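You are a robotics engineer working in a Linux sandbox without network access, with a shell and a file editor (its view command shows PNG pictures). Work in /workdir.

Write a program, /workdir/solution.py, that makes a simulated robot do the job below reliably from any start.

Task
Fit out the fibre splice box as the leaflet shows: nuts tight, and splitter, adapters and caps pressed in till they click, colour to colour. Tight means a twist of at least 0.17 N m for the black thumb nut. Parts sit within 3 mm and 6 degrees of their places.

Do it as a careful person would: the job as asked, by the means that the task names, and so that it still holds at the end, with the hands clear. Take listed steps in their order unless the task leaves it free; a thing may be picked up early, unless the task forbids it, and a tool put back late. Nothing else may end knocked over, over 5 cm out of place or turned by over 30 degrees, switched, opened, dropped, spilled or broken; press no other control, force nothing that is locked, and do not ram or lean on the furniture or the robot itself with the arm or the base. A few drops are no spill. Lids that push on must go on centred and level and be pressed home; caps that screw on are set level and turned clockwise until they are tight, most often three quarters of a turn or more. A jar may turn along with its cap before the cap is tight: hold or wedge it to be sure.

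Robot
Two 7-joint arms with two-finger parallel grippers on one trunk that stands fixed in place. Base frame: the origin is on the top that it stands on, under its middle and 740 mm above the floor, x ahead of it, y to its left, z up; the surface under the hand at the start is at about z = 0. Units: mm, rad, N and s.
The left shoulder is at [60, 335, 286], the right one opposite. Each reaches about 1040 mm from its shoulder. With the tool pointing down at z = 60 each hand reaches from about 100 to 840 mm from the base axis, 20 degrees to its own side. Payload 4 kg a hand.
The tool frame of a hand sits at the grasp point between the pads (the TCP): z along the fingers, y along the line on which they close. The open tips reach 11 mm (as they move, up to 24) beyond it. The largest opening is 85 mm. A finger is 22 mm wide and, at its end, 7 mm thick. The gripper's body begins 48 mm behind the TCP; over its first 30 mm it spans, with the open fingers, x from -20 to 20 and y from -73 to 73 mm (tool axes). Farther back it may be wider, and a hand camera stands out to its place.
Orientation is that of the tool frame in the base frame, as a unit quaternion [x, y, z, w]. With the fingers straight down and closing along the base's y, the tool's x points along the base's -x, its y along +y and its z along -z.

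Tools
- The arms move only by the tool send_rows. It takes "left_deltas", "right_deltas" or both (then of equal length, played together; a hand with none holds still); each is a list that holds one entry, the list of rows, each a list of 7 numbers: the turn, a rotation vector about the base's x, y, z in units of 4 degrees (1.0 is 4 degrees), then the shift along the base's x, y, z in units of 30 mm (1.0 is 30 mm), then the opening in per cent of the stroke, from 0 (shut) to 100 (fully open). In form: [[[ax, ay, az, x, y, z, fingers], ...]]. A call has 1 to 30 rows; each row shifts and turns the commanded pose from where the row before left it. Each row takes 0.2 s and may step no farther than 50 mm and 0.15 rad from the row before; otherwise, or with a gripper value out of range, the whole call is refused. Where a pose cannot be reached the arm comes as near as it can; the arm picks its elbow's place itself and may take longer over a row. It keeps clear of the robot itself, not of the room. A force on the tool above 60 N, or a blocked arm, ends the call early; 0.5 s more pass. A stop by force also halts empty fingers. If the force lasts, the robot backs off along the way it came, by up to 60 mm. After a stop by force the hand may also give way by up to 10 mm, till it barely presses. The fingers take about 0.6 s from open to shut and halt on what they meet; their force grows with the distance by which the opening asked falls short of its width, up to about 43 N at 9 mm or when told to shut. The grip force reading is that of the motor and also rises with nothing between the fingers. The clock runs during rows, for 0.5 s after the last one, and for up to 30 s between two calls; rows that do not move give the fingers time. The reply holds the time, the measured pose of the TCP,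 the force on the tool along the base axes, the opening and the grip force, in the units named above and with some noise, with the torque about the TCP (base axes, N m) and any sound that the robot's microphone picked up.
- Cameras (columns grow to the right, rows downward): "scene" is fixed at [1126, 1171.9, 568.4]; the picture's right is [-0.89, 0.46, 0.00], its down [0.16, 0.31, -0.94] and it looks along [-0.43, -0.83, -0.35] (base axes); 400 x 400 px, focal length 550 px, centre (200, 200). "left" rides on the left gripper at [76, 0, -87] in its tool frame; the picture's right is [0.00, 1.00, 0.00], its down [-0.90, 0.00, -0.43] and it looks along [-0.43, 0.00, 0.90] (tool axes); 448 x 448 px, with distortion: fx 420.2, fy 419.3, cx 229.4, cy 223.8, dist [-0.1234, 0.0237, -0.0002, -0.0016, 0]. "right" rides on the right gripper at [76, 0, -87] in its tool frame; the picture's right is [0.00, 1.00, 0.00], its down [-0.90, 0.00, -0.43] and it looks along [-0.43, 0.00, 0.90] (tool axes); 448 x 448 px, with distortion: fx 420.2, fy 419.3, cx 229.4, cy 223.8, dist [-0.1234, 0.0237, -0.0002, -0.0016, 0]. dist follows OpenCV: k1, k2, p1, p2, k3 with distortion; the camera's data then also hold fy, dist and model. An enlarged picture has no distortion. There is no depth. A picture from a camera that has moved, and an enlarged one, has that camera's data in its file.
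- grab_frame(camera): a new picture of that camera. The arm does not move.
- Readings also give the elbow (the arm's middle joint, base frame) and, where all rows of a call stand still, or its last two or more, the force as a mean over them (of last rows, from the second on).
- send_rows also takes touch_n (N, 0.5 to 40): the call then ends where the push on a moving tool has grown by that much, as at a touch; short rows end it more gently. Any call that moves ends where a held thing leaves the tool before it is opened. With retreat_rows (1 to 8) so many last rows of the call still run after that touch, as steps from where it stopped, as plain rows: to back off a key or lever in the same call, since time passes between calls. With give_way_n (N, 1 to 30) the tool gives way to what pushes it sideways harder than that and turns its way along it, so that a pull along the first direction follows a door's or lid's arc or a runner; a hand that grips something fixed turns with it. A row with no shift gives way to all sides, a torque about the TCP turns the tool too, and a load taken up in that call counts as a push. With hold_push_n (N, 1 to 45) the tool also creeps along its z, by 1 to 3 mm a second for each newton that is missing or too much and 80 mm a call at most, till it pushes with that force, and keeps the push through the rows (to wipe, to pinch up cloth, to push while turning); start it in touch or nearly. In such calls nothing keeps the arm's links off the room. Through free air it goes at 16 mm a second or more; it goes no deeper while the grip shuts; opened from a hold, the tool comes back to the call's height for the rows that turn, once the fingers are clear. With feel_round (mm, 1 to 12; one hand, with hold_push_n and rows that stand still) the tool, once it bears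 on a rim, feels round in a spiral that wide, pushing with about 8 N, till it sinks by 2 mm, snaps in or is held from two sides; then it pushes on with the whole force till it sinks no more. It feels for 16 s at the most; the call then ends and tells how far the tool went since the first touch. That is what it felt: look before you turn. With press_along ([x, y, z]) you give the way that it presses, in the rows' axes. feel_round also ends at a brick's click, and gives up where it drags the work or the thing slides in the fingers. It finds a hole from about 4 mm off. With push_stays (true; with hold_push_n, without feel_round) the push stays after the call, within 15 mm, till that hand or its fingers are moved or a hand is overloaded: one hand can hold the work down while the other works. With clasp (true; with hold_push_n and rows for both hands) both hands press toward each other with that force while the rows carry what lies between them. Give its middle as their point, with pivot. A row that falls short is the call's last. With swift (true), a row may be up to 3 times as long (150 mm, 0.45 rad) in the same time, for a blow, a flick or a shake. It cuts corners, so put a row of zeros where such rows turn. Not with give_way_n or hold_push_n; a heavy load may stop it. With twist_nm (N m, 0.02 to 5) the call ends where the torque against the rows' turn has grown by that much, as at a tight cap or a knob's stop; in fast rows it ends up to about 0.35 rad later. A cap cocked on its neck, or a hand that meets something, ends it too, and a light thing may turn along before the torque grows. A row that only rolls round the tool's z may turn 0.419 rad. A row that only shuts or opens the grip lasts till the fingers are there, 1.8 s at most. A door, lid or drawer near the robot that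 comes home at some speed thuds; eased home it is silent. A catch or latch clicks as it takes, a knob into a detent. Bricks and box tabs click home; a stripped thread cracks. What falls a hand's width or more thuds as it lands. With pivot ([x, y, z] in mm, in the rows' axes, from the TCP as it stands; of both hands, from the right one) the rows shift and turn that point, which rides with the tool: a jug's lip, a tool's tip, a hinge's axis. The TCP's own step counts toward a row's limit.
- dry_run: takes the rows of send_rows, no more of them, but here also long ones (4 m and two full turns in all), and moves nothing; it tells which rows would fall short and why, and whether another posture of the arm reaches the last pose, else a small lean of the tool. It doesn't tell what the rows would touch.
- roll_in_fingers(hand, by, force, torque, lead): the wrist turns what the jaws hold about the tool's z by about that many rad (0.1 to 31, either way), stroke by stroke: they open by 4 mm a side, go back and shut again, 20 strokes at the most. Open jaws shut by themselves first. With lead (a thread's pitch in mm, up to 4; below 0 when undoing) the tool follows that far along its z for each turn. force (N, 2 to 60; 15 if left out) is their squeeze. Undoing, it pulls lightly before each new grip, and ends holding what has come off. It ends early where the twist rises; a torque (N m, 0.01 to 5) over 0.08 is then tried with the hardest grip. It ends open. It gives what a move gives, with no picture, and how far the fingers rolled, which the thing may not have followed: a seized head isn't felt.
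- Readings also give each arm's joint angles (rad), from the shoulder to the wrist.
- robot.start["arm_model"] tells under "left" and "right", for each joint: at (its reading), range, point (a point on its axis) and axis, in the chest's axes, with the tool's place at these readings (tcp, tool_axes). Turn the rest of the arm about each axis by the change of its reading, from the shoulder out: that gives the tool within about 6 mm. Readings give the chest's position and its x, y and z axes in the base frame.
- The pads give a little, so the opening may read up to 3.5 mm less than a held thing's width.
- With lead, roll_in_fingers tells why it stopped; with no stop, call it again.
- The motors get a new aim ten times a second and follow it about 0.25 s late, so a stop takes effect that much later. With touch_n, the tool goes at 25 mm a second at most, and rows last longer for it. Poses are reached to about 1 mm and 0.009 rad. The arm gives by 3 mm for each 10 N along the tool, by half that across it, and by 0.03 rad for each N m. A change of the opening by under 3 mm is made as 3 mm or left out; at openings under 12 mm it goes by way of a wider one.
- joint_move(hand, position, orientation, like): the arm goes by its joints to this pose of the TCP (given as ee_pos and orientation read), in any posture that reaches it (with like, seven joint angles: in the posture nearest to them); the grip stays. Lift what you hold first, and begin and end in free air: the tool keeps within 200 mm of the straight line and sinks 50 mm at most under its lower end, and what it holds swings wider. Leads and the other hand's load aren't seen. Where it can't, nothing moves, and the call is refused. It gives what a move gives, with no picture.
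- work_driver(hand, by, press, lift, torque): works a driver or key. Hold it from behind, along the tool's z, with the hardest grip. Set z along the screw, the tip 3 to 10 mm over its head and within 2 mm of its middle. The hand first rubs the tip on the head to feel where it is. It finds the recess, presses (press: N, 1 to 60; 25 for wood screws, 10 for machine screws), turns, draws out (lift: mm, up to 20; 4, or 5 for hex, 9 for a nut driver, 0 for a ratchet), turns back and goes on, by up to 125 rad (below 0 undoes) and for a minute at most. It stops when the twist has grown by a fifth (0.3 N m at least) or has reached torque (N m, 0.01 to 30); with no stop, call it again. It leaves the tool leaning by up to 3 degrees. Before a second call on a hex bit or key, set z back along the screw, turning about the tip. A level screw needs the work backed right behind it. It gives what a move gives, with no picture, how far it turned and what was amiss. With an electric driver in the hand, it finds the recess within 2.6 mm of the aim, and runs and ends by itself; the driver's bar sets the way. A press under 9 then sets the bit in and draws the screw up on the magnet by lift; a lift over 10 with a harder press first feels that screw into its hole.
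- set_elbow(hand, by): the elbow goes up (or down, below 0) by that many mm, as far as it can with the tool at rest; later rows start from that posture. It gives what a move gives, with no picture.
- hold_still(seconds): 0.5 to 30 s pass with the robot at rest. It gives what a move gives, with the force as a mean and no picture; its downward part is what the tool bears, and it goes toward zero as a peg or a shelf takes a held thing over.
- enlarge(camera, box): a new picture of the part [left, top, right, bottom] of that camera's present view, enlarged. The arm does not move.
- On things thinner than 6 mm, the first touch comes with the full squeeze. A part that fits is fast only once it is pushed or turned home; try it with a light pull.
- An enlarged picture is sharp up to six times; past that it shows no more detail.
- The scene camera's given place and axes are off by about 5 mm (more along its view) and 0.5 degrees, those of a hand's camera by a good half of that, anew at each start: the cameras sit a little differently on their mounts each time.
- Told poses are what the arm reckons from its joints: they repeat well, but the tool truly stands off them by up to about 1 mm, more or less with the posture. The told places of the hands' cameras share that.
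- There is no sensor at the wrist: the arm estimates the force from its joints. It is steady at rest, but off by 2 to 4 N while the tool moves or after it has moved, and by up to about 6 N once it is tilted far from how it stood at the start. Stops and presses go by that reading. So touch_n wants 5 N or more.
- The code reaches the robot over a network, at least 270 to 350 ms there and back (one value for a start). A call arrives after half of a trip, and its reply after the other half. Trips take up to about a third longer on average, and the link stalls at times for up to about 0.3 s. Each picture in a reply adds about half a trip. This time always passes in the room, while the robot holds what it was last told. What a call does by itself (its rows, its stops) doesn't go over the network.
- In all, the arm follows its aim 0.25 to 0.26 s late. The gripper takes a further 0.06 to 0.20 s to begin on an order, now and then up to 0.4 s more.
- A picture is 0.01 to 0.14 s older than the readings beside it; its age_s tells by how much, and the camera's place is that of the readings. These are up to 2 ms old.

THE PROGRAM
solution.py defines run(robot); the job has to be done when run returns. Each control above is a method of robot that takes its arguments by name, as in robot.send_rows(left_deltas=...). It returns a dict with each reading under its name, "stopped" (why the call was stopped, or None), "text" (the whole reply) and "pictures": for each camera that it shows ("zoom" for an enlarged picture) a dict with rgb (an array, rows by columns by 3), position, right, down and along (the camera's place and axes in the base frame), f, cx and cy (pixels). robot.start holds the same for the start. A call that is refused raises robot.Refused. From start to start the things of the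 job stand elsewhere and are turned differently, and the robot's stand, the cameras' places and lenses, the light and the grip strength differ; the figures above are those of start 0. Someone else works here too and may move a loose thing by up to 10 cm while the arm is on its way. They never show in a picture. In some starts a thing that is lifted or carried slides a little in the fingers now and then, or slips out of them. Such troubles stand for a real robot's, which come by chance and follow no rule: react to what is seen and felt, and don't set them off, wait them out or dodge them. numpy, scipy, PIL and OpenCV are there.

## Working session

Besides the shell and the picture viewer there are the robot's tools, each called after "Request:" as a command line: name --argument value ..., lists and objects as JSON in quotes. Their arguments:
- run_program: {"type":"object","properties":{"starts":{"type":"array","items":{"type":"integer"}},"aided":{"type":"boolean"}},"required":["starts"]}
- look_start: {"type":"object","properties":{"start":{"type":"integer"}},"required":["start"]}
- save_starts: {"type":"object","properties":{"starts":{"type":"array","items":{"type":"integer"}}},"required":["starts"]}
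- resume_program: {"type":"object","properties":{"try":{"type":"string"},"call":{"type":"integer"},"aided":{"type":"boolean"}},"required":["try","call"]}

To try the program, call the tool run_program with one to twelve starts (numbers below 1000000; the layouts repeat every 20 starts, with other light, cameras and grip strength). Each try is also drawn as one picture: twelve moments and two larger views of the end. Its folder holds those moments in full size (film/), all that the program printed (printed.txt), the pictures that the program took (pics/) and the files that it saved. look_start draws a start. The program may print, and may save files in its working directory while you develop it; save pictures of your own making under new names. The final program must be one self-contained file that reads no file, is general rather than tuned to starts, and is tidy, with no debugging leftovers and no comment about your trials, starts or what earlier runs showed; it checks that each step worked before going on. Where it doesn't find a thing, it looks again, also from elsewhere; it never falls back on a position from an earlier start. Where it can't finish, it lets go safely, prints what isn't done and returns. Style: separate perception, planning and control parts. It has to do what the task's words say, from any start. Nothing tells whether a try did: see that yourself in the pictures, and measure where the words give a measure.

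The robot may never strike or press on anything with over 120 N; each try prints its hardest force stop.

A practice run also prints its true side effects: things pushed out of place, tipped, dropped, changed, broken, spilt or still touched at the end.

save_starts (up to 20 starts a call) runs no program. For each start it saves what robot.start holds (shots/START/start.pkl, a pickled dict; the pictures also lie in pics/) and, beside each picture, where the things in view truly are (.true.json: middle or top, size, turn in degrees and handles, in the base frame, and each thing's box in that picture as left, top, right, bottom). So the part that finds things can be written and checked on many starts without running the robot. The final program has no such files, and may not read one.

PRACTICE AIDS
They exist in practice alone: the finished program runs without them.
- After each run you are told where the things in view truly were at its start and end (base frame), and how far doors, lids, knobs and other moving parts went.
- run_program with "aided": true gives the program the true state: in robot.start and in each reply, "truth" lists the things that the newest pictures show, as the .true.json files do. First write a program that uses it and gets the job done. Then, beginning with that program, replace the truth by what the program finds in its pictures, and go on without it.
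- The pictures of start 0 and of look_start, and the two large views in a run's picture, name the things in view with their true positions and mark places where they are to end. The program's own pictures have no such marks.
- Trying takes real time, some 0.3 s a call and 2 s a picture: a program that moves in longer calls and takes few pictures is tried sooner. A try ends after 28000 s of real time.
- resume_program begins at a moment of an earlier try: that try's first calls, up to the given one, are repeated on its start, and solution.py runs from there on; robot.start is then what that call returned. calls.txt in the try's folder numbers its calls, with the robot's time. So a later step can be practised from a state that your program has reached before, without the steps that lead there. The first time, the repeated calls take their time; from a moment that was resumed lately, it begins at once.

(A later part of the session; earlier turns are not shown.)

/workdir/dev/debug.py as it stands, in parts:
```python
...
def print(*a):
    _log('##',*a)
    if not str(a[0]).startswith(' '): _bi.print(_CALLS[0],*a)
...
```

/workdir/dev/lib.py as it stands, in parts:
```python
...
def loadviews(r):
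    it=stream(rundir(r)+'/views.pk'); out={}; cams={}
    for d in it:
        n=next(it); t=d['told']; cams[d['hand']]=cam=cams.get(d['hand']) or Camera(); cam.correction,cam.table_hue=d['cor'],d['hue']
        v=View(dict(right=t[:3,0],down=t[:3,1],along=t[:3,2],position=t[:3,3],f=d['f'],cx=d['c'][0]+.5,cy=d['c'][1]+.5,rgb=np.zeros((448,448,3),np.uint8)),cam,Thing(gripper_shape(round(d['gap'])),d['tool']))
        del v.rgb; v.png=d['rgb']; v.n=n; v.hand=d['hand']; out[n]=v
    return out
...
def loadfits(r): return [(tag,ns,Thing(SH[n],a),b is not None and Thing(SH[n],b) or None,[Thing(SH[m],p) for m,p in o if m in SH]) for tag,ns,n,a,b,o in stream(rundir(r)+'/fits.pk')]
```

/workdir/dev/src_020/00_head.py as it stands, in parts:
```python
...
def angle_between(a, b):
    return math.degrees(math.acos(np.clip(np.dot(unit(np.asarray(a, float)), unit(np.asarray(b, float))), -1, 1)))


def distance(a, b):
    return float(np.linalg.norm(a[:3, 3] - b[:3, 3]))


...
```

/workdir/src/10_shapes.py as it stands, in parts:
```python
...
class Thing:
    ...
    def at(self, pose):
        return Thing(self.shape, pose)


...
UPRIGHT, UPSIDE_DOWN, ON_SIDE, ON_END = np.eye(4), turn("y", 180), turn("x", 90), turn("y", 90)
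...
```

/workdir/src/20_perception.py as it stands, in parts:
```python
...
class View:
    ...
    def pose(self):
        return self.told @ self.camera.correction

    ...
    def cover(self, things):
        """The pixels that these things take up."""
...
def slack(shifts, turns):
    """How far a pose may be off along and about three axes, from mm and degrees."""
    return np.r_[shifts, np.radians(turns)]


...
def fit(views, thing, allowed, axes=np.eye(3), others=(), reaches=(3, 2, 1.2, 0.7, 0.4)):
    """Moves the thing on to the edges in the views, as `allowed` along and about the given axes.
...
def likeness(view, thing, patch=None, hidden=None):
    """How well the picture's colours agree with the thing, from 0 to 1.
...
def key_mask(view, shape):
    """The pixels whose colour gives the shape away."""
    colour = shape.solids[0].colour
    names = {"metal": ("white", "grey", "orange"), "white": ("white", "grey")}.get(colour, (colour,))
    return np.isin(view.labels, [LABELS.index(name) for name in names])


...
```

```bash
cd /workdir && sed -n 320,640p src/40_control.py; cat dev/debug.py dev/x_drop.py dev/build.sh dev/lib.py dev/ed.py dev/lg.sh dev/show.py dev/t4.py dev/t11.py dev/t9.py
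```

```text
        """Looks closely at a part from both sides of a grip; gives it as it is seen, or None."""
        views = []
        for aside in sorted((35, -35), key=lambda aside: distance(arm.pose, tool @ shift(0, aside, 0))):
            if self.try_travel(arm, backed(tool, LOOK_BACK) @ shift(0, aside, 0), FULL_GAP):
                views.append(arm.look(around(thing, 16)))
        if not views:
            self.travel(arm, backed(tool, LOOK_BACK), FULL_GAP)
            views.append(arm.look(around(thing, 16)))
        return recognise(views, thing, self.known())

    def measure_box(self, view, covers):
        """The box as this view shows it, with the errors of its camera."""
        others = self.contents() + covers
        box, support = fit([view], self.box, slack((3, 3, 0.7), (0.1, 0.1, 1)), others=others, reaches=(2.5, 1.5, 0.8, 0.5, 0.3))
        if support < 0.5:
            raise Lost(self.box, "is not where it was")
        self.box = box.at(levelled(box.pose))
        return box


class Job(Bench):
    """The moves that fit the parts."""

    def __init__(self, robot):
        super().__init__(robot)
        self.steps = leaflet()     # those still to do
        self.spoilt = []    # picks that have failed in the present step
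        self.begun = False  # whether the present step's part may have been left in its place

    # ---- Fetching a part ----

    def choose_pick(self, thing, step, room):
        """The best way to pick the thing up that the arm can follow and that has not failed before, or None."""
        reaches = {hand: arm.reach for hand, arm in self.arms.items()}
        poses = {hand: arm.aim for hand, arm in self.arms.items()}
        refused = []
        for pick in picks(thing, self.box.pose @ step.seat, reaches, room, poses):
            if len(refused) < 12 and not any(pick.resembles(other, 18) for other in self.spoilt + refused):
                if self.route(self.arms[pick.hand], backed(pick.tool, LOOK_BACK), FULL_GAP, then=[pick.tool, raised(pick.tool, LIFT)]):
                    return pick
                refused.append(pick)
        return None

    def sight(self, thing, step):
        """Looks at the thing from close by, until a pick has been planned from where it was looked at."""
        looked = None
        for _ in range(4):
            pick = self.choose_pick(thing, step, self.room(without=thing))
            if looked and (pick is None or pick.resembles(looked, 50)):
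                break
            looked = pick or self.choose_pick(thing, step, Room(self.fixtures))
            if looked is None:
                break
            seen = self.inspect(self.arms[looked.hand], looked.tool, thing)
            if seen is None:
                raise Lost(thing, "is not where it was")
            thing.pose = seen.pose
        if pick is None:
            self.spoilt.clear()
            raise Lost(thing, "cannot be taken hold of")
        return pick

    def pick_up(self, step):
        thing = min(self.in_stock(step.shape), key=lambda thing: distance(thing.pose, self.box.pose @ step.seat))
        pick = self.sight(thing, step)
        arm = self.arms[pick.hand]
        self.spoilt.append(pick)
        self.travel(arm, backed(pick.tool, 50), pick.opening)
        arm.move(backed(pick.tool, 28))
        if arm.feel(line(arm.aim, pick.tool, 4.5)) or not arm.take(thing, pick.grip):
            raise Lost(thing, "did not come between the fingers")
        self.spoilt.pop()
        self.stock.remove(thing)
        arm.measure_held(6)
        arm.move(raised(arm.aim, LIFT), 20)
        return arm

    def offer(self, giver, taker):
        """Brings the two hands together for a handover; gives the grip that the taker is to use, or None."""
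        room = self.room()
        places = [place + (0, 0, 110) for place in free_places(self.table, room, giver.reach)[:40]] + [(480, 0, 200)]
        for grip in handover_grips(giver.shape, giver.grip):
            for pose in itertools.islice(handover_poses(giver.reach, taker.reach, room, places, giver.grip, grip), 3):
                if self.try_travel(giver, pose @ giver.grip.tool) and \
                        self.try_travel(taker, backed(pose @ grip.tool, 70), FULL_GAP, beside=True):
                    return grip
        return None

    def hand_over(self, giver):
        """Passes the part to the other hand, which takes it from its top; gives the arm that then holds it."""
        taker = self.other(giver)
        for _ in range(2):
            grip = self.offer(giver, taker)
            if grip is None:
                break
            giver.measure_held()
            view = taker.look(around(giver.held, 9))
            guess = sweep(view, giver.held, slack((2.5, 2.5, 0), (0, 0, 0)), 0.7, taker.pose[:3, :3], [giver.body])[0]
            thing, _ = fit([view], guess, slack((1, 1, 1), (0.7, 0.7, 0.7)), others=[giver.body], reaches=(1.5, 1, 0.6, 0.4))
            if face_up([view], thing, [giver.body]) is not thing:
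                giver.grip = giver.grip.turned(UPSIDE_DOWN)
                continue
            taker.opening = grip.width + 10
            taker.move(backed(thing.pose @ grip.tool, 28))
            if taker.feel(line(taker.aim, thing.pose @ grip.tool, 4.5)) or not taker.take(thing, grip):
                taker.move(backed(taker.aim, 70))
                giver.send([giver.aim])
                continue
            giver.let_go(14)
            giver.move(backed(giver.aim, 80))
            taker.measure_held(6)
            return taker
        return giver

    def set_down(self, arm):
        room, shape = self.room(), arm.shape
        for pose in itertools.islice(settings_down(arm.reach, room, free_places(self.table, room, arm.reach), shape, arm.grip), 8):
            tool = pose @ arm.grip.tool
            if self.try_travel(arm, raised(tool, LIFT), then=[tool]):
                arm.move(raised(tool, 20))
                arm.feel(line(arm.aim, raised(tool, -3), 2.5), 6)
                self.stock.append(Thing(shape, pose))
                arm.let_go(12)
                arm.withdraw(arm.aim[2, 3] + LIFT)
                return
        raise Trouble(f"there is no room to set the {shape.name} down")

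    def placings(self, arm, step):
        return placings(arm.reach, self.room(), self.box.pose @ step.seat, arm.shape, arm.grip)

    def fetch(self, step):
        """Gives the arm that holds the step's part ready to go in."""
        for _ in range(4):
            arm = self.pick_up(step)
            if not any(self.placings(arm, step)):
                arm = self.hand_over(arm)
            if any(self.placings(arm, step)):
                return arm
            self.set_down(arm)
        raise Trouble(f"the {step.shape.name} could not be turned the right way")

    # ---- Fitting a part ----

    def line_up(self, arm, step):
        """Brings the held part over its place, looks at both, and gives the tool's pose for the part on its seat."""
        for _, tool in itertools.islice(self.placings(arm, step), 4):
            seat = inverse(self.box.pose) @ tool @ inverse(arm.grip.tool)
            if self.try_travel(arm, at_height(tool, LOOK_HEIGHT), then=[tool]):
                arm.measure_held()
                goal = self.measure_box(arm.look(), [arm.held]).pose @ seat @ arm.grip.tool
                if arm.grip.lets_in(arm.shape):
                    return goal
                break
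        raise Trouble(f"the {step.shape.name} could not be brought over its place")

    @staticmethod
    def insert(arm, goal, step):
        """Lowers the held part into its place, and presses it if that is its way; tells whether it has gone in."""
        for aside in ((0, 0), (1, 0), (-1, 0), (0, 1), (0, -1)):
            target = shift(*aside, 0) @ goal
            arm.move(raised(target, step.entry + 4))
            for touch in (TOUCH, 1.5 * TOUCH):
                if not arm.feel(descent(target, step, arm.aim[2, 3] - goal[2, 3]), touch):
                    return False
                if arm.pose[2, 3] - goal[2, 3] < step.inside:
                    if step.fixing == "press":
                        arm.press(goal[2, 3] - 1.5)
                    return step.fixing != "press" or arm.snapped or arm.pose[2, 3] - goal[2, 3] < 2.5
                target = shift(*(goal - arm.pose)[:2, 3], 0) @ target
        return False

    @staticmethod
    def roll(arm, goal, angle, torque):
        """Turns the nut whose seat the tool would be on at `goal`; gives how far it went and whether it got tight."""
        reply = arm.call("roll_in_fingers", hand=arm.hand, by=angle, force=30, torque=torque, lead=THREAD)
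        arm.aim, arm.opening = arm.pose, max(arm.gap, 36)
        if "nothing" in reply["text"]:
            raise Lost(Thing(NUT, arm.pose), "left the fingers")
        arm.move(at_height(arm.aim, goal[2, 3] + 2.5))
        return reply["fingers rolled"], "twist" in reply["text"]

    def screw_down(self, arm, goal, step):
        """Turns the nut on its stud until it is tight; tells whether it ran down the whole thread."""
        arm.shape, arm.grip, turned = None, None, 0
        for _ in range(5):
            angle, tight = self.roll(arm, goal, 15, TWISTS[0])
            turned += angle
            if tight:
                self.roll(arm, goal, 0.5, TWISTS[1])
                return turned * THREAD / math.tau > step.tight - 1
        raise Trouble("the thumb nut does not get tight")

    def has_snapped(self):
        return any(arm.snapped for arm in self.arms.values())

    def press_on_top(self, arm, step):
        """Touches a part's top with the shut fingers and pushes it home if need be; tells whether it is home."""
        top = max(solid.bounds[1][2] for solid in step.shape.solids if solid.bounds[0][1] < 0 < solid.bounds[1][1])
        goal = fingers_down(*apply(self.box.pose @ step.seat, (0, 0, top + finger_reach(0))), heading(-arm.aim[:3, 0]))
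        arm.move(raised(goal, step.entry + 25))
        arm.set_opening(0)
        met = arm.feel(descent(goal, step, step.entry + 25)) and arm.pose[2, 3] - goal[2, 3] < step.inside + 1
        if met and step.fixing == "press":
            arm.press(goal[2, 3] - 3)
        home = met and abs(arm.pose[2, 3] - goal[2, 3]) < (3.5 if step.fixing == "lay" else 2)
        arm.move(raised(goal, step.entry + 25))
        return home

    def sees_in_place(self, arm, step, heights=(0,)):
        """Whether the hand's camera shows the part on its seat, or at one of these heights above it."""
        arm.withdraw(max(LOOK_HEIGHT, step.seat[2, 3] + 105))
        view = arm.look()
        box = self.measure_box(view, [Thing(step.shape, self.box.pose @ step.seat)])
        others = [box] + [item.at(box.pose @ item.pose) for item in self.fitted]
        return any(is_on_seat(view, Thing(step.shape, raised(box.pose @ step.seat, height)), others) for height in heights)

    def finish(self, arm, goal, step):
        """Fixes and lets go of a part that is in its place, and makes sure of it by ear, eye or touch."""
        if step.fixing == "screw":
            fast = self.screw_down(arm, goal, step)
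        else:
            fast = arm.shape and (self.has_snapped() or step.fixing != "press")
        if arm.shape:
            arm.let_go()
        if not (fast and self.sees_in_place(arm, step)) and not self.press_on_top(arm, step):
            raise Lost(Thing(step.shape, self.box.pose @ step.seat), "is not on its seat")

    def put(self, arm, step):
        self.begun = True
        for _ in range(2):
            goal = self.line_up(arm, step)
            if self.insert(arm, goal, step):
                return self.finish(arm, goal, step)
            arm.move(at_height(arm.aim, LOOK_HEIGHT))
        raise Trouble(f"the {step.shape.name} does not go in")

    def take_up(self, step):
        """Finishes with a part that has been left in its place; tells whether there was one."""
        grip, seat = GRIPS[step.shape.kind][0], self.box.pose @ step.seat
        for arm in sorted(self.arms.values(), key=lambda arm: arm.reach.crossing(seat)):
            for _, tool in itertools.islice(placings(arm.reach, self.room(), seat, step.shape, grip), 3):
                if self.try_travel(arm, at_height(tool, LOOK_HEIGHT), grip.width + 12, then=[tool]):
                    if not self.sees_in_place(arm, step, np.arange(0, step.tight + 3, 3)):
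                        return False
                    goal = self.box.pose @ inverse(seat @ inverse(step.seat)) @ tool
                    if step.fixing == "screw":
                        arm.move(raised(goal, step.entry + 15))
                        arm.feel(line(arm.aim, raised(goal, 3), 4.5))
                    self.finish(arm, goal, step)
                    return True
        return False

    # ---- The whole job ----

    def recover(self):
        """Draws both hands back into free air, and sets down whatever they hold."""
        for arm in sorted(self.arms.values(), key=lambda arm: arm.shape is not None):
            arm.withdraw(LOOK_HEIGHT)
            if arm.shape:
                self.set_down(arm)

    def in_stock(self, shape):
        return [thing for thing in self.stock if thing.shape is shape]

    def has_all(self, shape):
        return len(self.in_stock(shape)) >= sum(step.shape is shape for step in self.steps)

    def attempt(self, step, trouble, afresh):
        """Gets over the last trouble, if there was one, and tries the step."""
        lost = getattr(trouble, "thing", None)
        if trouble:
            self.stock = [thing for thing in self.stock if thing is not lost]
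            self.recover()
        if afresh or self.table is None or (lost and lost.shape is BOX):
            self.survey([step.shape for step in self.steps])
        if self.begun and self.take_up(step):
            return
        self.begun = False
        if lost and lost.shape is not BOX and not self.has_all(lost.shape):
            self.search(lost.shape, lost.pose[:3, 3])
        if not self.has_all(step.shape) and not afresh and trouble:
            self.survey([step.shape for step in self.steps])
        if not self.has_all(step.shape):
            self.search(step.shape, self.box.pose[:3, 3])
        if not self.in_stock(step.shape):
            raise Trouble(f"the {step.shape.name} was not found")
        self.put(self.fetch(step), step)

    def work(self):
        """Does the steps in their order, and gives up when one of them has failed too often."""
        trouble, failures = None, 0
        while self.steps and failures < PATIENCE:
            try:
                self.attempt(self.steps[0], trouble, afresh=failures % 3 == 2)
            except Trouble as error:
                print(f"Trying again: {error}.")
                trouble, failures = error, failures + 1
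            else:
                step = self.steps.pop(0)
                self.fitted.append(Thing(step.shape, step.seat))
                self.spoilt, self.begun, trouble, failures = [], False, None, 0
                for arm in self.arms.values():
                    arm.snapped = False

    def leave(self):
        """Lets go of whatever is held, and takes the hands away from the work."""
        for action in (self.recover, *(partial(self.park, arm) for arm in self.arms.values())):
            try:
                action()
            except Trouble as error:
                print(f"While leaving: {error}.")


def run(robot):
    job = Job(robot)
    job.work()
    job.leave()
    print("Not done: " + ", ".join(step.shape.name for step in job.steps) if job.steps else "The splice box is fitted out.")

# ---- dev only ----
import pickle as _pk, time as _tm, traceback as _tb, builtins as _bi
_LOG=open('log.txt','w'); _CALLS=[0]; _CAP=[2000]; _T0=_tm.time()
np.set_printoptions(precision=2,suppress=True,linewidth=200)
def _log(*a): _bi.print(*a,file=_LOG,flush=True)
def print(*a):
    _log('##',*a)
    if not str(a[0]).startswith(' '): _bi.print(_CALLS[0],*a)
def _ps(p): return f'({p[0,3]:.1f},{p[1,3]:.1f},{p[2,3]:.1f} y{heading(p[:3,0]):.1f} z{p[:3,2].round(2)})'
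_TRUE=[]
def _true(t,far=150):
    if not _TRUE: return ''
    T=_TRUE[0]; T=T['things'] if isinstance(T,dict) else T
    w=t.shape.name.split()
    return [('TRUE',x['centre'],x['yaw'],x.get('tilt')) for x in T if all(a in x['name'] for a in w) and np.linalg.norm(np.subtract(x['centre'],t.pose[:3,3]))<far]
class _Proxy:
    def __init__(s,r): s._r=r; s.start=r.start; s.Refused=r.Refused
    def __getattr__(s,name):
        def f(**k):
            _CALLS[0]+=1
            if _CALLS[0]>_CAP[0] or _tm.time()-_T0>5000: raise RuntimeError('dev cap')
            r=getattr(s._r,name)(**k)
            if 'truth' in r: _TRUE[:]=[r['truth']]
            if name=='enlarge': return r
            if name=='dry_run':
                if 'every row' not in r['text']: _log(_CALLS[0],'dry',r['text'])
                return r
            if name=='roll_in_fingers' and 'fingers rolled' not in r: _log('KEYS',list(r)); r['fingers rolled']=float(r['text'].split('fingers rolled:')[1].split()[0])
            h=k.get('hand') or ('left' if 'left_deltas' in k else 'right')
            extra=[l for l in r['text'].split('\n') if not l.startswith(('left_','right_','chest','clock','truth')) and 'joints allow' not in l]
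            n=len(k[h+'_deltas'][0]) if h+'_deltas' in k else name
            _log(_CALLS[0],f"{r['clock']:.0f}s",h[0],n,{a:b for a,b in k.items() if 'deltas' not in a and a!='hand'} or '',r[h+'_ee_pos'],'F',r[h+'_wrist_force'],'gap',r[h+'_finger_gap'],r[h+'_grip_force'],*extra)
            return r
        return f
_send=Arm.send
def _send2(self,poses,*a,**k):
    r=_send(self,poses,*a,**k); e=untwist(self.pose@inverse(poses[-1])); _log('      err',(self.pose-poses[-1])[:3,3].round(1),np.degrees(e[3:]).round(1)); return r
Arm.send=_send2
_look=Arm.look
def _look2(self,points=None):
    v=_look(self,points); v.n=_CALLS[0]
    _pk.dump(dict(rgb=cv2.imencode('.jpg',v.rgb.astype(np.uint8),[cv2.IMWRITE_JPEG_QUALITY,98,cv2.IMWRITE_JPEG_SAMPLING_FACTOR,cv2.IMWRITE_JPEG_SAMPLING_FACTOR_444])[1],told=v.told,f=v.focal,c=v.centre,cor=v.camera.correction,hue=v.camera.table_hue,tool=v.gripper.pose,gap=self.grip.width-1 if self.grip else self.gap,hand=self.hand),_VF); _pk.dump(v.n,_VF); _VF.flush()
    return v
_VF=open('views.pk','wb'); Arm.look=_look2
_FF=open('fits.pk','wb')
def _wrap(name,show):
    g=globals()[name]
    def f(*a,**k):
        r=g(*a,**k); show(r,*a,**k); return r
    globals()[name]=f
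def _rec(tag,views,before,after,others=()):
    _pk.dump((tag,[v.n for v in views],before.shape.name,before.pose,after.pose if after else None,[(t.shape.name,t.pose) for t in others]),_FF); _FF.flush()
def _d(a,b,axes):
    e=untwist(inverse(frame(axes,a.pose[:3,3]))@b.pose@inverse(a.pose)@frame(axes,a.pose[:3,3])); return f'{e[:3].round(1)} {np.degrees(e[3:]).round(1)}'
def _s1(r,views,t,known,*a): _log('   recognise',[v.n for v in views],t.shape.name,t.pose[:3,3].round(1),r and _ps(r.pose),_true(t)); _rec('rec',views,t,r,known)
def _s4(r,views,shape,known,place,reach,rival=None):
    t=Thing(shape,shift(*place)); _log('   fallen',[v.n for v in views],shape.name,place.round(),reach,rival and _ps(rival.pose),'->',r and _ps(r.pose),_true(t,400)); _rec(f'fallen{reach}',views,t,r,known)
_wrap('find_fallen',_s4)
def _s2(r,v,t,tool,*a): _log('   held',v.n,r and _d(t,r,tool[:3,:3]),r and f'moved {distance(t.pose,r.pose):.1f} {angle_between(t.pose[:3,2],r.pose[:3,2]):.1f}',r and _ps(r.pose),_true(t)); _rec('held',[v],t,r)
def _s3(r,*a): _log('   stock',[v.n for v in a[0]],len(r),[(t.shape.name,t.pose[:3,3].round().tolist()) for t in r]); _pk.dump([(t.shape.name,t.pose) for t in list(r)+list(a[3])],open(f'stock{_CALLS[0]}.pk','wb'))
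_wrap('recognise',_s1); _wrap('fit_held',_s2); _wrap('take_stock',_s3)
_wrap('learn_mount',lambda r,c,*a:_log('   camera',untwist(c.correction)*[1,1,1,57.3,57.3,57.3],r and _ps(r.pose)))
_fit=fit
def fit(views,thing,*a,**k):
    r=_fit(views,thing,*a,**k); who=_tb.extract_stack(limit=2)[0].name
    if who=='<genexpr>': who=_tb.extract_stack(limit=3)[0].name+'*'
    if who in('measure_box','hand_over','fit_held','fit_held*','is_on_seat'):
        _log('     fit',who,views[0].n,_d(thing,r[0],np.eye(3)),f'support {r[1]:.2f}',f'like {likeness(views[0],r[0]):.2f}' if who[0] in 'hi' else '')
        if who[:3]!='fit': _rec(who,views,thing,r[0],k.get('others',()))
    return r
_run=run
def run(robot):
    t=_tm.time()
    try: _run(_Proxy(robot))
    except Exception: _log(_tb.format_exc()); _bi.print(_tb.format_exc()[-600:])
    _log('real',round(_tm.time()-t),'cpu',round(_tm.process_time()))
_put=Job.put
def _put2(self,arm,step):
    _put(self,arm,step); print('  DONE',step.shape.name,round(float(arm.readings['clock'])))
Job.put=_put2

# ---- dev only: drop parts on purpose to practise the recovery ----
import random as _rd
_CAP[0]=2600
_R=_rd.Random(); _STATE=dict(n=0,job=None,step=None)
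_glide=Arm.glide
def _glide2(self,poses):
    job=_STATE['job']
    if self.shape and len(poses)>=8 and _STATE['step'] is not job.steps[0] and not job.other(self).shape:
        p={'cassette':0.12,'cover':0.25}.get(self.shape.kind,0.4)
        if _R.random()<p:
            _STATE['step']=job.steps[0]
            over=[k for k,q in enumerate(poses[:-3]) if (np.abs(apply(inverse(job.box.pose),q[:3,3])[:2])<(135,100)).all()]
            k=_R.choice(over) if over and _R.random()<0.65 else _R.randrange(2,len(poses)-3)
            a=max(0,k-12)
            if a: self.send(poses[:a])
            rows=self.rows(poses[a:k+4]); 
            for row in rows[self.hand+'_deltas'][0][k-a:]: row[6]=min(100,100*(self.grip.width+12)/FULL_GAP)
            at=poses[k+1]@inverse(self.grip.tool)
            _log('## DROP',self.shape.name,_ps(at),'speed',round(distance(poses[k+1],poses[k])*5),'box',apply(inverse(job.box.pose),at[:3,3]).round())
            self.call('send_rows',**rows); self.aim=poses[k+3]; self.send([self.aim]*3)
    _glide(self,poses)
Arm.glide=_glide2
PATIENCE=4
_work=Job.work
def _work2(self):
    _STATE['job']=self; _R.seed(int(self.arms['left'].lens['rgb'].sum()))
    while self.steps:
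        _work(self)
        if self.steps:
            s=self.steps.pop(0); print('SKIP',s.shape.name); self.begun=False; self.spoilt=[]
            if s.shape.kind in('cassette','cover') or self.table is None: break
            if s.shape.kind=='adapter': self.steps=[t for t in self.steps if t.shape.name!=s.shape.name.replace('adapter','cap')]
            try: self.recover()
            except Trouble: break
Job.work=_work2
#!/bin/bash
cd /workdir
if [ "$1" = final ]; then cat src/*.py > solution.py; else cat src/*.py dev/debug.py $1 > solution.py; fi
python3 -c "import ast;ast.parse(open('solution.py').read())" && wc -l solution.py
import glob,json,pickle,time,sys
for _f in sorted(glob.glob('/workdir/src/*.py')): exec(compile(open(_f).read(),_f,'exec'))
np.set_printoptions(precision=2,suppress=True,linewidth=200)
def truth(s):
    d={}
    for f in glob.glob(f'/workdir/shots/{s%20}/pics/*.true.json'):
        for t in json.load(open(f))['things']: d[(t['name'],tuple(t['centre']))]=t
    return list(d.values())
MOUNT={h:frame(np.array([[0,1,0],[-0.9022,0,-0.4313],[-0.4313,0,0.9022]]).T,p) for h,p in (('left',(75.6,0.05,-86.05)),('right',(76.05,-1.2,-86.15)))}
def mkview(c,h,cam,gap=85):
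    v=View(c,cam,None); v.gripper=Thing(gripper_shape(gap),v.told@inverse(MOUNT[h])); v.h=h; return v
def draw(v,things,k=1,others=()):
    o=cv2.resize(v.rgb.astype(np.uint8),None,fx=k,fy=k,interpolation=cv2.INTER_CUBIC)
    for t in things:
        if t is None: continue
        for u in v.project(outline(v,t,others)[0]): cv2.circle(o,tuple(np.round(((u+0.5)*k-0.5)*8).astype(int)),6,(255,0,255),-1,cv2.LINE_AA,3)
    return o
PAL=np.array([(200,170,110),(255,255,255),(128,128,128),(0,0,0),(0,0,255),(0,200,0),(255,0,0),(255,255,0),(255,128,0),(90,0,90)],np.uint8)
def save(ims,cols,sc=1,f='/workdir/pics/z.png'):
    ims=[cv2.resize(i,None,fx=sc,fy=sc,interpolation=cv2.INTER_AREA) for i in ims]
    h=max(i.shape[0] for i in ims); w=max(i.shape[1] for i in ims)
    W=np.zeros((h*((len(ims)+cols-1)//cols),w*cols,3),np.uint8)
    for k,i in enumerate(ims): W[h*(k//cols):h*(k//cols)+i.shape[0],w*(k%cols):w*(k%cols)+i.shape[1]]=i
    cv2.imwrite(f,W[...,::-1])
def ps(p): return f'({p[0,3]:.1f},{p[1,3]:.1f},{p[2,3]:.1f} y{heading(p[:3,0]):.1f} z{p[:3,2].round(2)})'
ALL=[*CASSETTES.values(),COVER,NUT,NUT,DRUM,SPLITTER,GROMMET,GROMMET,*ADAPTERS.values(),*CAPS.values()]
SH={x.name:x for x in ALL+[BOX,BOARD,RACK]}
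def rundir(r): return sorted(glob.glob(f'/workdir/runs/{r}*'))[0]
def stream(f):
    with open(f,'rb') as F:
        while 1:
            try: yield pickle.load(F)
            except Exception: return
def loadviews(r):
    it=stream(rundir(r)+'/views.pk'); out={}; cams={}
    for d in it:
        n=next(it); t=d['told']; cams[d['hand']]=cam=cams.get(d['hand']) or Camera(); cam.correction,cam.table_hue=d['cor'],d['hue']
        v=View(dict(right=t[:3,0],down=t[:3,1],along=t[:3,2],position=t[:3,3],f=d['f'],cx=d['c'][0]+.5,cy=d['c'][1]+.5,rgb=np.zeros((448,448,3),np.uint8)),cam,Thing(gripper_shape(round(d['gap'])),d['tool']))
        del v.rgb; v.png=d['rgb']; v.n=n; v.hand=d['hand']; out[n]=v
    return out
View.rgb=cached_property(lambda s:cv2.imdecode(s.png,1).astype(np.float32)); View.rgb.__set_name__(View,'rgb')
def loadfits(r): return [(tag,ns,Thing(SH[n],a),b is not None and Thing(SH[n],b) or None,[Thing(SH[m],p) for m,p in o if m in SH]) for tag,ns,n,a,b,o in stream(rundir(r)+'/fits.pk')]
P,L,C,S='/workdir/src/20_perception.py','/workdir/src/30_planning.py','/workdir/src/40_control.py','/workdir/src/10_shapes.py'
D='/workdir/dev/debug.py'
def sub(f,a,b):
    s=open(f).read(); assert s.count(a)==1,(f,a,s.count(a)); open(f,'w').write(s.replace(a,b))
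def cut(f,a,b,new):
    """replace from the start of a up to (not including) b"""
    s=open(f).read(); assert s.count(a)==1,(a,s.count(a)); i=s.index(a); j=s.index(b,i+len(a)) if b else len(s); open(f,'w').write(s[:i]+new+s[j:])
#!/bin/bash
# lg.sh RUN FROM TO : log lines between call numbers
f=$(ls -d /workdir/runs/$1* | head -1)/log.txt
awk -v a=${2:-0} -v b=${3:-99999} '{ if ($1 ~ /^[0-9]+$/) n=$1; if (n>=a && n<=b) print }' $f | sed -e 's/the force on the tool changed by as much as was asked; the commanded pose now lies on the row.s line, as far along as the tool got/TOUCH/' -e "s/'press_along': \[0, 0, -1\]//" -e 's/ (right hand)//; s/ (left hand)//' | cut -c1-${W:-330}
from lib import *
r=sys.argv[1]; V=loadviews(r); F=loadfits(r); ims=[]
for n in map(int,sys.argv[4:]):
    t=[f[3] or f[2] for f in F if n in f[1]]; im=draw(V[n],t); cv2.putText(im,str(n),(2,14),0,0.5,(255,0,255)); ims.append(im)
save(ims,int(sys.argv[2]),float(sys.argv[3]))
from lib import *
# every shape in every rest: plan pick -> handover / set down until it can be placed
r='019_start28'; V=loadviews(r); sv=[v for n,v in V.items() if n<40][:10]; tm=TableMap(sv)
st=[Thing(SH[n],p) for n,p in pickle.load(open(glob.glob(rundir(r)+'/stock*.pk')[0],'rb'))]; start=pickle.load(open('../shots/8/start.pkl','rb'))
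R={h:Reach(start,h) for h in HANDS}; box=[t for t in st if t.shape is BOX][0]; poses={h:fingers_down(460,400*R[h].side,300,90*R[h].side) for h in HANDS}
room=Room([t for t in st if t.shape in(BOX,BOARD,RACK)]); seen=set()
for step in leaflet():
    if step.shape.kind in seen: continue
    seen.add(step.shape.kind); seat=box.pose@step.seat
    for k,rest in enumerate(step.shape.rests):
        out=[]
        for place,yaw in (((520,300),20),((520,300),110),((500,-280),200),((640,-250),290)):
            t=Thing(step.shape,shift(*place,0)@turn('z',yaw)@resting(step.shape,rest)); d=''
            for it in range(4):
                pk=next(picks(t,seat,R,room,poses),None)
                if pk is None: d+='nopick'; break
                h,g=pk.hand,pk.grip; d+=f'{h[0]}{g.width:.0f}'
                if next(placings(R[h],room,seat,t.shape,g),None): d+='!'; break
                oh=HANDS[1-HANDS.index(h)]; pl=free_places(tm,room,R[h])
                for hg in handover_grips(t.shape,g):
                    if next(handover_poses(R[h],R[oh],room,[p+(0,0,110) for p in pl[:40]]+[(480,0,200)],g,hg),None) is not None: h,g=oh,hg; d+=f'H{g.width:.0f}'; break
                if next(placings(R[h],room,seat,t.shape,g),None): d+='!'; break
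                p=next(settings_down(R[h],room,free_places(tm,room,R[h]),t.shape,g),None)
                if p is None: d+='noroom'; break
                d+=f'D({lowest(gripper(p@g.tool,g.width)):.0f}) '; t=t.at(p)
            out.append(d)
        print(step.shape.kind,k,rest[2,:3].round(),out,flush=True)
from lib import *
import builtins
import lib; ff=find_fallen
def find_fallen(views,shape,known,place,reach,rival=None):
    t=time.time(); r=ff(views,shape,known,place,reach,rival); print('   fallen',shape.name,rival and ps(rival.pose),r and ps(r.pose),round(time.time()-t)); return r
lib.find_fallen=find_fallen
for r in sys.argv[1:]:
    V=loadviews(r); F=loadfits(r); out=[]
    for tag,ns,a,b,o in F:
        if tag=='rec' and b:
            c=recognise([V[n] for n in ns],b,o)
            if c is None or distance(b.pose,c.pose)>0.7 or angle_between(b.pose[:3,2],c.pose[:3,2])>2:
                print(r,ns,a.shape.name,ps(b.pose),c and ps(c.pose),flush=True)
from lib import *
for r in sys.argv[1:]:
    V=loadviews(r); F=loadfits(r); out=[]
    for tag,ns,a,b,o in F:
        if tag=='held':
            v=V[ns[0]]; c=fit_held(v,a,v.gripper.pose)
            if (b is None)!=(c is None) or (b and distance(b.pose,c.pose)>0.7):
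                out.append((ns[0],a.shape.name,b and round(distance(a.pose,b.pose),1),c and round(distance(a.pose,c.pose),1)))
    print(r,sum(f[0]=='held' for f in F),out,flush=True)
```

```bash
cd /workdir/dev && cat > t12.py <<'EOF'
from lib import *
# adapters lying on their side: does recognise tell the ends apart?
for r in sys.argv[1:]:
    V=loadviews(r); F=loadfits(r)
    for tag,ns,a,b,o in F:
        if tag=='rec' and b and a.shape.kind=='adapter' and abs(b.pose[2,2])<0.5:
            views=[V[n] for n in ns]; out=[]
            for g in (b,b.at(b.pose@UPSIDE_DOWN)):
                t,s=fit(views,g,slack((10,10,0.7),(0.3,0.3,20)),others=o,reaches=(2,1.2,0.7,0.4,0.25))
                m=np.mean([likeness(v,t,key_mask(v,t.shape)&(v.cover(o)==0)) for v in views])
                out.append(f'{s:.2f} {m:.2f} d{distance(t.pose,b.pose):.1f} a{angle_between(t.pose[:3,2],b.pose[:3,2]):.0f}')
            print(r,ns,a.shape.name,out,flush=True)
EOF
ls ../runs | tail -40; python3 t12.py 020_start58 020_start40 020_start44 020_start49 020_start50 020_start53 020_start54 020_start57 020_start59
```

```text
009_start9
010_start0
011_start0
012_start0
013_start0
014_start0
015_start0
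015_start1
016_start0
017_start2
017_start3
017_start4
017_start5
017_start6
017_start7
018_start4
019_start21
019_start22
019_start23
019_start26
019_start27
019_start28
019_start31
019_start32
019_start35
019_start36
019_start37
019_start39
020_start40
020_start42
020_start44
020_start45
020_start49
020_start50
020_start53
020_start54
020_start56
020_start57
020_start58
020_start59
020_start58 [440, 443] blue adapter ['0.82 0.82 d0.1 a0', '0.48 0.81 d0.1 a180']
020_start58 [488, 491] green adapter ['0.86 0.77 d0.0 a0', '0.48 0.76 d0.0 a180']
020_start58 [519, 522] green adapter ['0.37 0.75 d0.6 a2', '0.87 0.77 d1.1 a174']
020_start58 [602, 605] green adapter ['0.70 0.79 d0.0 a0', '0.50 0.79 d0.1 a179']
020_start58 [648, 651] red adapter ['0.69 0.83 d0.0 a0', '0.35 0.74 d0.0 a180']
020_start58 [679, 682] red adapter ['0.81 0.75 d0.0 a0', '0.46 0.75 d0.2 a180']
020_start58 [724, 727] yellow adapter ['0.81 0.81 d0.2 a0', '0.47 0.80 d0.0 a180']
020_start40 [360, 363] blue adapter ['0.89 0.79 d0.1 a0', '0.47 0.78 d0.0 a180']
020_start40 [407, 410] green adapter ['0.72 0.78 d0.0 a0', '0.41 0.78 d0.1 a179']
020_start40 [453, 456] red adapter ['0.81 0.75 d0.0 a0', '0.40 0.75 d0.3 a176']
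020_start40 [500, 503] yellow adapter ['0.89 0.79 d0.0 a0', '0.46 0.78 d0.1 a180']
020_start44 [360, 363] blue adapter ['0.90 0.80 d0.2 a0', '0.51 0.81 d0.2 a179']
020_start44 [409, 412] green adapter ['0.91 0.79 d0.0 a0', '0.47 0.79 d0.1 a180']
020_start44 [455, 458] red adapter ['0.90 0.78 d0.0 a0', '0.49 0.78 d0.0 a179']
020_start44 [563, 566] yellow adapter ['0.91 0.82 d0.1 a0', '0.46 0.81 d0.1 a180']
020_start49 [360, 363] blue adapter ['0.90 0.78 d0.0 a0', '0.50 0.76 d0.0 a180']
020_start49 [408, 411] green adapter ['0.84 0.80 d0.1 a0', '0.49 0.79 d0.2 a180']
020_start49 [454, 457] red adapter ['0.90 0.75 d0.0 a0', '0.50 0.74 d0.0 a180']
020_start49 [501, 504] yellow adapter ['0.90 0.81 d0.2 a0', '0.52 0.81 d0.1 a180']
020_start50 [367, 370] blue adapter ['0.92 0.87 d0.0 a0', '0.50 0.86 d0.1 a180']
020_start50 [391, 394] blue adapter ['0.76 0.77 d0.0 a0', '0.41 0.76 d0.1 a180']
020_start50 [400, 403] blue adapter ['0.91 0.81 d0.0 a0', '0.53 0.82 d0.1 a180']
020_start50 [446, 449] green adapter ['0.76 0.79 d0.1 a0', '0.47 0.78 d0.3 a176']
020_start50 [494, 497] red adapter ['0.91 0.77 d0.0 a0', '0.48 0.76 d0.0 a180']
020_start50 [543, 546] yellow adapter ['0.93 0.83 d0.1 a0', '0.54 0.83 d0.1 a180']
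020_start53 [368, 371] blue adapter ['0.90 0.91 d0.1 a0', '0.48 0.88 d0.1 a180']
020_start53 [417, 420] green adapter ['0.93 0.76 d0.0 a0', '0.48 0.75 d0.0 a180']
020_start53 [463, 466] red adapter ['0.90 0.86 d0.0 a0', '0.50 0.84 d0.1 a180']
020_start53 [511, 514] yellow adapter ['0.95 0.80 d0.0 a0', '0.46 0.81 d0.3 a176']
020_start54 [360, 363] blue adapter ['0.87 0.77 d0.1 a0', '0.48 0.76 d0.0 a180']
020_start54 [407, 410] green adapter ['0.75 0.78 d0.0 a0', '0.40 0.78 d0.3 a177']
020_start54 [453, 456] red adapter ['0.92 0.79 d0.0 a0', '0.54 0.78 d0.1 a180']
020_start54 [500, 503] yellow adapter ['0.91 0.78 d0.1 a0', '0.48 0.78 d0.1 a180']
020_start57 [457, 460] blue adapter ['0.82 0.82 d0.0 a0', '0.47 0.74 d0.1 a180']
020_start57 [505, 508] green adapter ['0.65 0.85 d0.0 a0', '0.41 0.85 d0.5 a176']
020_start57 [552, 555] red adapter ['0.91 0.76 d0.0 a0', '0.42 0.76 d0.4 a176']
020_start57 [574, 577] red adapter ['0.88 0.79 d0.2 a0', '0.50 0.80 d0.1 a179']
020_start57 [622, 625] yellow adapter ['0.76 0.88 d0.0 a0', '0.51 0.87 d0.2 a180']
020_start59 [425, 428] blue adapter ['0.91 0.80 d0.0 a0', '0.42 0.80 d0.4 a176']
020_start59 [452, 455] blue adapter ['0.91 0.80 d0.0 a0', '0.49 0.80 d0.1 a180']
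```

```bash
cd /workdir/dev && python3 show.py 020_start58 2 1.5 519 522; W=260 ./lg.sh 020_start58 470 560
```

```text
470 1065s l 3  [531.2, -164.8, 80.4] F [-0.1, 0.1, 0.0] gap 13.7 35.8
      err [ 0.5 -0.   0.2] [ 0.2 -0.1 -0.2]
471 1068s l 13 {'touch_n': 8} [530.1, -164.8, 72.7] F [-0.6, 1.2, 1.2] gap 13.7 35.5 stopped in row 8: TOUCH
      err [-0.6 -0.  12.9] [ 0.2 -0.1 -0.2]
472 1071s l 10 {'touch_n': 12.0} [530.8, -165.4, 67.1] F [-2.7, 2.6, 11.4] gap 13.7 35.4
      err [-0.5 -0.7  7.9] [ 0.3 -0.  -0.1]
473 1072s l 1  [530.9, -165.3, 67.1] F [-1.0, -2.1, 1.9] gap 13.7 35.5
      err [-0.4 -0.6  0. ] [ 0.  -0.  -0.2]
474 1073s l 2  [530.9, -165.3, 67.1] F [-2.8, 0.2, 7.0] gap 13.7 35.6
      err [ 0.3 -0.4  4. ] [ 0.  -0.  -0.2]
475 1074s l 2  [530.6, -165.2, 67.1] F [-1.2, 0.3, 10.6] gap 13.7 35.6
      err [ 1.2 -0.8  8. ] [-0.  -0.4 -0.1]
476 1076s l 2  [530.5, -165.3, 66.2] F [-2.4, 1.9, 14.9] gap 13.7 36.1
      err [ 1.8 -1.4 11.1] [-0.  -0.4 -0.1]
477 1077s l 2  [530.6, -164.9, 63.1] F [-1.7, 1.4, 16.3] gap 13.7 35.6 heard: snap
      err [ 2.9 -2.  12. ] [-0.6 -0.4 -0.1]
478 1078s l 2  [530.9, -165.0, 63.1] F [-2.8, 0.3, 3.2] gap 13.7 35.7
      err [-0.4 -0.3 -0. ] [-0.2  0.3 -0.1]
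479 1079s l 1  [530.8, -164.8, 64.2] F [-0.5, -0.7, 1.2] gap 22.4 0.0
      err [-0.5 -0.1  1.1] [-0.2  0.3 -0.1]
481 1081s l 4  [531.2, -165.8, 137.6] F [-0.9, 0.7, 0.3] gap 22.4 0.2
      err [-0.5  0.1  0.6] [-0.2  0.3 -0.1]
     fit measure_box 482 [-0.  -0.2  0.4] [-0.   0.  -0.1] support 0.81 
     fit is_on_seat 482 [ 0.4 -0.3 -0.9] [ 0.3  0.  -0. ] support 0.48 like 0.98
##   DONE blue adapter 1081
484 1087s l 17  [470.0, 480.4, 320.3] F [-1.6, 1.2, 1.0] gap 22.4 0.0
      err [0.  0.4 0.3] [-0.3 -0.2  0.3]
487 1092s r 13  [647.2, -80.0, 113.4] F [-0.9, -0.6, -1.5] gap 85.1 0.1
      err [-0.1  1.2 -0.1] [0.1 0.2 0.2]
490 1094s r 4  [618.4, -17.3, 113.4] F [-1.2, 0.4, -3.3] gap 85.1 0.1
      err [ 0.2  0.2 -0.1] [-0.2 -0.2  0.1]
   recognise [488, 491] green adapter [626.8 -52.1  12.3] green adapter (628.4,-56.5,11.5 y-66.6 z[-0.92 -0.4  -0.  ])
494 1098s r 4  [634.0, -54.2, 77.7] F [-1.3, -1.5, -4.6] gap 38.9 0.1
      err [-0.2 -0.2 -0. ] [0.3 0.1 0. ]
495 1099s r 2  [634.0, -53.4, 55.1] F [0.6, 0.1, -2.8] gap 38.9 0.1
      err [-0.3  0.6 -0.6] [-0.1 -0.1  0. ]
496 1101s r 8 {'touch_n': 8} [634.7, -53.9, 27.7] F [0.6, -0.5, -2.7] gap 38.9 0.1
      err [ 0.4  0.1 -0. ] [-0.1 -0.1  0. ]
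497 1103s r 1  [634.8, -53.9, 28.0] F [0.5, -0.6, -2.5] gap 23.2 35.8
      err [0.5 0.1 0.3] [-0.1 -0.1  0. ]
     fit fit_held 498 [-0.  -0.1  0.1] [ 0.2 -0.4  0. ] support 0.62 
   held 498 [-0.   0.1 -0.1] [ 0.   0.4 -0. ] moved 0.2 0.4 (628.4,-56.6,11.6 y-66.6 z[-0.92 -0.4  -0.01]) [('TRUE', [629.0, -56.0, 12.0], 112.0, 90)]
499 1105s r 4  [634.4, -53.7, 82.2] F [-0.1, 0.2, -2.9] gap 23.2 36.1
      err [ 0.1  0.3 -0.5] [-0.1 -0.1  0. ]
501 1111s r 22  [450.7, -316.0, 116.4] F [3.6, -1.4, -2.2] gap 23.2 35.9
      err [ 0.8  0.5 -0.1] [ 0.1 -0.1 -0.1]
503 1118s l 27  [449.3, -227.4, 182.2] F [-0.4, -0.7, 2.0] gap 85.1 0.0
      err [-0.7  0.7  0.7] [ 0.1 -0.2 -0.1]
     fit fit_held 504 [-0.1  0.9 -0.2] [-0.1 -0.   0. ] support 0.74 
   held 504 [2.5 0.1 0.8] [ 0.   0.1 -0.1] moved 2.6 0.1 (450.8,-300.6,107.5 y180.0 z[-0.    0.71  0.7 ]) [('TRUE', [451.0, -301.0, 107.0], -90.0, 45)]
## Trying again: the green adapter has slid in the fingers.
506 1120s r 2  [450.1, -322.0, 122.3] F [2.8, 0.0, -1.9] gap 23.2 35.6
      err [-0.2  0.3 -0.2] [-0.  -0.   0.1]
508 1127s l 27  [469.5, 480.1, 320.1] F [0.5, 0.7, 0.7] gap 85.1 0.0
      err [-0.5  0.1  0.1] [ 0.   0.3 -0.1]
510 1132s r 19  [457.4, -299.5, 83.6] F [0.3, -2.6, -1.2] gap 23.2 35.5
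      err [0.3 0.6 0. ] [-0.3 -0.1 -0.1]
511 1133s r 3  [456.5, -300.1, 48.4] F [-0.8, -1.7, -1.1] gap 23.2 35.7
      err [-0.6 -0.  -0.2] [ 0.2  0.2 -0.1]
512 1136s r 11 {'touch_n': 6} [456.7, -300.1, 29.0] F [0.2, -2.0, -1.1] gap 23.2 35.8 stopped in row 11: TOUCH
      err [-0.4 -0.   3.4] [ 0.   0.2 -0.1]
513 1138s r 1  [456.9, -300.1, 29.0] F [0.3, -2.0, -1.4] gap 36.1 0.0
      err [-0.2 -0.   0. ] [ 0.   0.2 -0.1]
515 1140s r 4  [457.3, -299.8, 83.9] F [0.1, 0.7, -2.2] gap 36.1 0.0
      err [-0.2  0.1 -0.1] [ 0.2  0.1 -0.1]
518 1142s r 4  [455.9, -265.5, 113.6] F [0.4, -3.5, -1.2] gap 85.1 0.1
      err [-0.6 -0.5  0.1] [-0.   0.1 -0.3]
521 1144s r 4  [456.5, -335.1, 113.2] F [0.7, -2.0, -0.4] gap 85.1 0.0
      err [ 0.  -0.1 -0.3] [0.2 0.1 0.2]
   recognise [519, 522] green adapter [ 450.  -300.    12.3] green adapter (452.8,-300.1,12.2 y96.0 z[ 0.99  0.11 -0.  ])
525 1148s r 4  [446.8, -300.3, 78.7] F [-0.5, -0.6, -1.6] gap 38.4 0.0
      err [0.4 0.4 0.3] [-0.1 -0.1 -0.1]
526 1149s r 2  [445.8, -300.8, 56.3] F [0.5, -2.7, -2.9] gap 38.4 0.1
      err [-0.6 -0.1 -0.1] [-0.   0.1 -0.1]
527 1152s r 8 {'touch_n': 8} [446.2, -300.7, 28.3] F [-1.6, -2.4, -2.2] gap 38.4 0.1
      err [-0.2  0.  -0.1] [-0.   0.1 -0.1]
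528 1153s r 1  [446.3, -300.7, 28.5] F [-1.5, -2.3, -1.8] gap 24.4 35.9
      err [-0.1  0.   0.1] [-0.   0.1 -0.1]
     fit fit_held 529 [ 0.  -0.3  0.1] [ 0.2 -1.8  0. ] support 0.43 
   held 529 [-0.   0.3 -0.1] [0.1 1.8 1.5] moved 0.3 2.3 (452.8,-300.3,12.3 y94.6 z[1.   0.08 0.03]) [('TRUE', [453.0, -300.0, 12.0], -90.0, 90)]
530 1155s r 4  [446.1, -300.4, 83.4] F [-1.1, -1.4, -1.9] gap 24.4 35.3
      err [-0.3  0.3  0. ] [-0.   0.1 -0.1]
532 1161s r 19  [509.2, -336.6, 117.0] F [0.4, -0.2, -4.0] gap 24.4 35.7
      err [-0.7 -0.6 -0.1] [-0.1 -0.2 -0.1]
534 1168s l 27  [509.6, -250.0, 182.9] F [-1.7, -0.8, -1.0] gap 85.1 0.0
      err [-0.4 -0.5  0. ] [-0.1 -0.   0.2]
     fit fit_held 535 [-0.1 -0.   0.3] [ 2.5  0.1 -0. ] support 0.42 
   held 535 [ 1.2 -0.1 -0.2] [-0.   2.5  0.1] moved 1.2 2.5 (509.2,-320.0,111.0 y179.9 z[0.   0.66 0.75]) [('TRUE', [509.0, -320.0, 109.0], -90.0, 134)]
     fit hand_over 536 [ 0.  -0.2 -0.1] [ 0.  -0.1  0.1] support 0.51 like 0.76
537 1170s l 3  [508.4, -279.8, 153.5] F [-0.9, 1.4, -0.2] gap 24.1 0.0
      err [-0.1 -0.5 -0.3] [-0.2  0.1 -0.4]
538 1173s l 8 {'touch_n': 8} [508.8, -298.1, 132.3] F [-1.8, 0.1, 0.6] gap 24.1 0.2
      err [ 0.3 -0.2 -0.6] [ 0.2 -0.2  0.3]
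539 1174s l 1  [509.1, -298.0, 132.6] F [-1.8, 0.2, 0.6] gap 16.0 35.8
      err [ 0.6 -0.1 -0.3] [ 0.2 -0.4  0.3]
540 1176s l 1  [508.7, -298.1, 132.5] F [-1.1, 0.0, 0.2] gap 23.5 0.0
      err [ 0.2 -0.2 -0.4] [-0.3  0.   0.2]
541 1178s l 4  [508.7, -251.0, 185.2] F [-0.3, -1.2, -1.2] gap 23.5 0.0
      err [ 0.2  0.5 -0. ] [-0.2 -0.1  0.3]
542 1178s r 1  [509.2, -336.5, 117.1] F [0.4, -0.2, -4.2] gap 24.4 35.6
      err [-0.3 -0.2  0.1] [ 0.  -0.2 -0.1]
544 1185s l 26  [469.7, 480.9, 319.5] F [-1.0, -0.4, -0.6] gap 23.5 0.1
      err [-0.3  0.9 -0.5] [-0.3 -0.2 -0.1]
546 1187s r 3  [490.1, -336.6, 116.9] F [0.6, 0.8, -2.3] gap 24.4 35.5
      err [ 0.1 -0.1  0.5] [ 0.1 -0.2 -0.1]
548 1194s l 27  [489.7, -252.4, 184.4] F [-1.8, -0.4, 1.4] gap 85.1 0.1
      err [-0.3 -1.3 -0. ] [-0.  -0.1  0.3]
     fit fit_held 549 [-0.  -0.1 -0.1] [ 0.6 -0.2  0.3] support 0.48 
   held 549 [-0.6  0.5  0. ] [-0.   0.6  1.2] moved 0.8 1.3 (490.5,-320.7,109.9 y179.2 z[0.02 0.67 0.74]) [('TRUE', [490.0, -321.0, 109.0], -90.0, 133)]
     fit hand_over 550 [-0.2 -1.1 -0.6] [-0.4  0.2 -0.2] support 0.49 like 0.72
551 1197s l 3  [490.7, -281.1, 152.3] F [-1.0, 0.3, -0.2] gap 24.1 0.1
      err [ 0.3 -0.4  0.2] [ 0.3  0.  -0.1]
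552 1199s l 8 {'touch_n': 8} [490.1, -300.4, 130.8] F [-2.0, -1.1, -0.2] gap 24.1 0.1
      err [ 0.4 -0.8 -0.7] [ 0.4  0.  -0.1]
553 1201s l 1  [490.3, -300.3, 130.9] F [-1.2, -1.2, 0.6] gap 15.7 36.3
      err [ 0.6 -0.7 -0.6] [-0.2  0.  -0.1]
554 1202s l 1  [490.3, -300.3, 131.1] F [-1.4, -0.6, 0.3] gap 24.4 0.0
      err [ 0.6 -0.7 -0.4] [-0.3  0.1 -0.2]
555 1204s l 4  [491.8, -252.1, 182.6] F [-0.9, -0.8, -0.5] gap 24.4 0.0
      err [ 0.4  0.2 -0.4] [-0.2  0.  -0.1]
556 1205s r 1  [490.1, -336.7, 116.9] F [0.2, 1.5, -2.7] gap 24.1 36.1
      err [ 0.  -0.1  0.2] [ 0.  -0.1 -0. ]
558 1212s l 27  [469.3, 480.3, 320.5] F [-0.6, -0.3, 0.2] gap 24.4 0.1
      err [-0.7  0.3  0.5] [-0.   0.2  0.3]
560 1218s r 26  [446.5, -295.9, 83.2] F [-0.8, -1.3, -2.2] gap 23.2 36.2
      err [-1.  -1.  -0.6] [-0.  -0.1  0.3]
```

```bash
cd /workdir/dev && time python3 t11.py 020_start58
```

```text
   fallen blue cassette (541.2,-331.5,5.5 y91.7 z[-0. -0.  1.]) (541.2,-331.5,5.5 y91.7 z[-0. -0.  1.]) 1
   fallen orange cassette (441.3,-355.9,5.7 y95.9 z[ 0. -0.  1.]) (441.3,-355.9,5.7 y95.9 z[ 0. -0.  1.]) 1
   fallen green cassette (621.3,-348.2,5.5 y90.8 z[-0. -0.  1.]) (621.3,-348.2,5.5 y90.8 z[-0. -0.  1.]) 1
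   fallen splitter (655.0,48.4,6.3 y58.8 z[ 0.86 -0.52 -0.  ]) (655.0,48.4,6.3 y58.8 z[ 0.86 -0.52 -0.  ]) 2
   fallen green adapter (453.0,-300.1,12.5 y97.1 z[0.99 0.12 0.  ]) (452.9,-300.2,11.8 y86.1 z[ 0.99 -0.04  0.13]) 7
020_start58 [519, 522] green adapter (452.8,-300.1,12.2 y96.0 z[ 0.99  0.11 -0.  ]) (452.9,-300.2,11.8 y86.1 z[ 0.99 -0.04  0.13])
   fallen green adapter (556.3,-302.4,12.0 y-179.3 z[-0.01  1.    0.  ]) (556.3,-302.4,12.0 y-179.3 z[-0.01  1.    0.  ]) 2
   fallen red adapter (470.0,222.5,11.6 y-0.4 z[-0.01 -1.   -0.  ]) (470.0,222.5,11.6 y-0.4 z[-0.01 -1.   -0.  ]) 7
020_start58 [863, 866] yellow cap (614.0,181.3,8.5 y-6.9 z[ 0. -0.  1.]) (614.1,181.1,7.5 y-6.7 z[ 0. -0.  1.])
real	0m39.438s
user	0m38.676s
sys	0m0.474s
```

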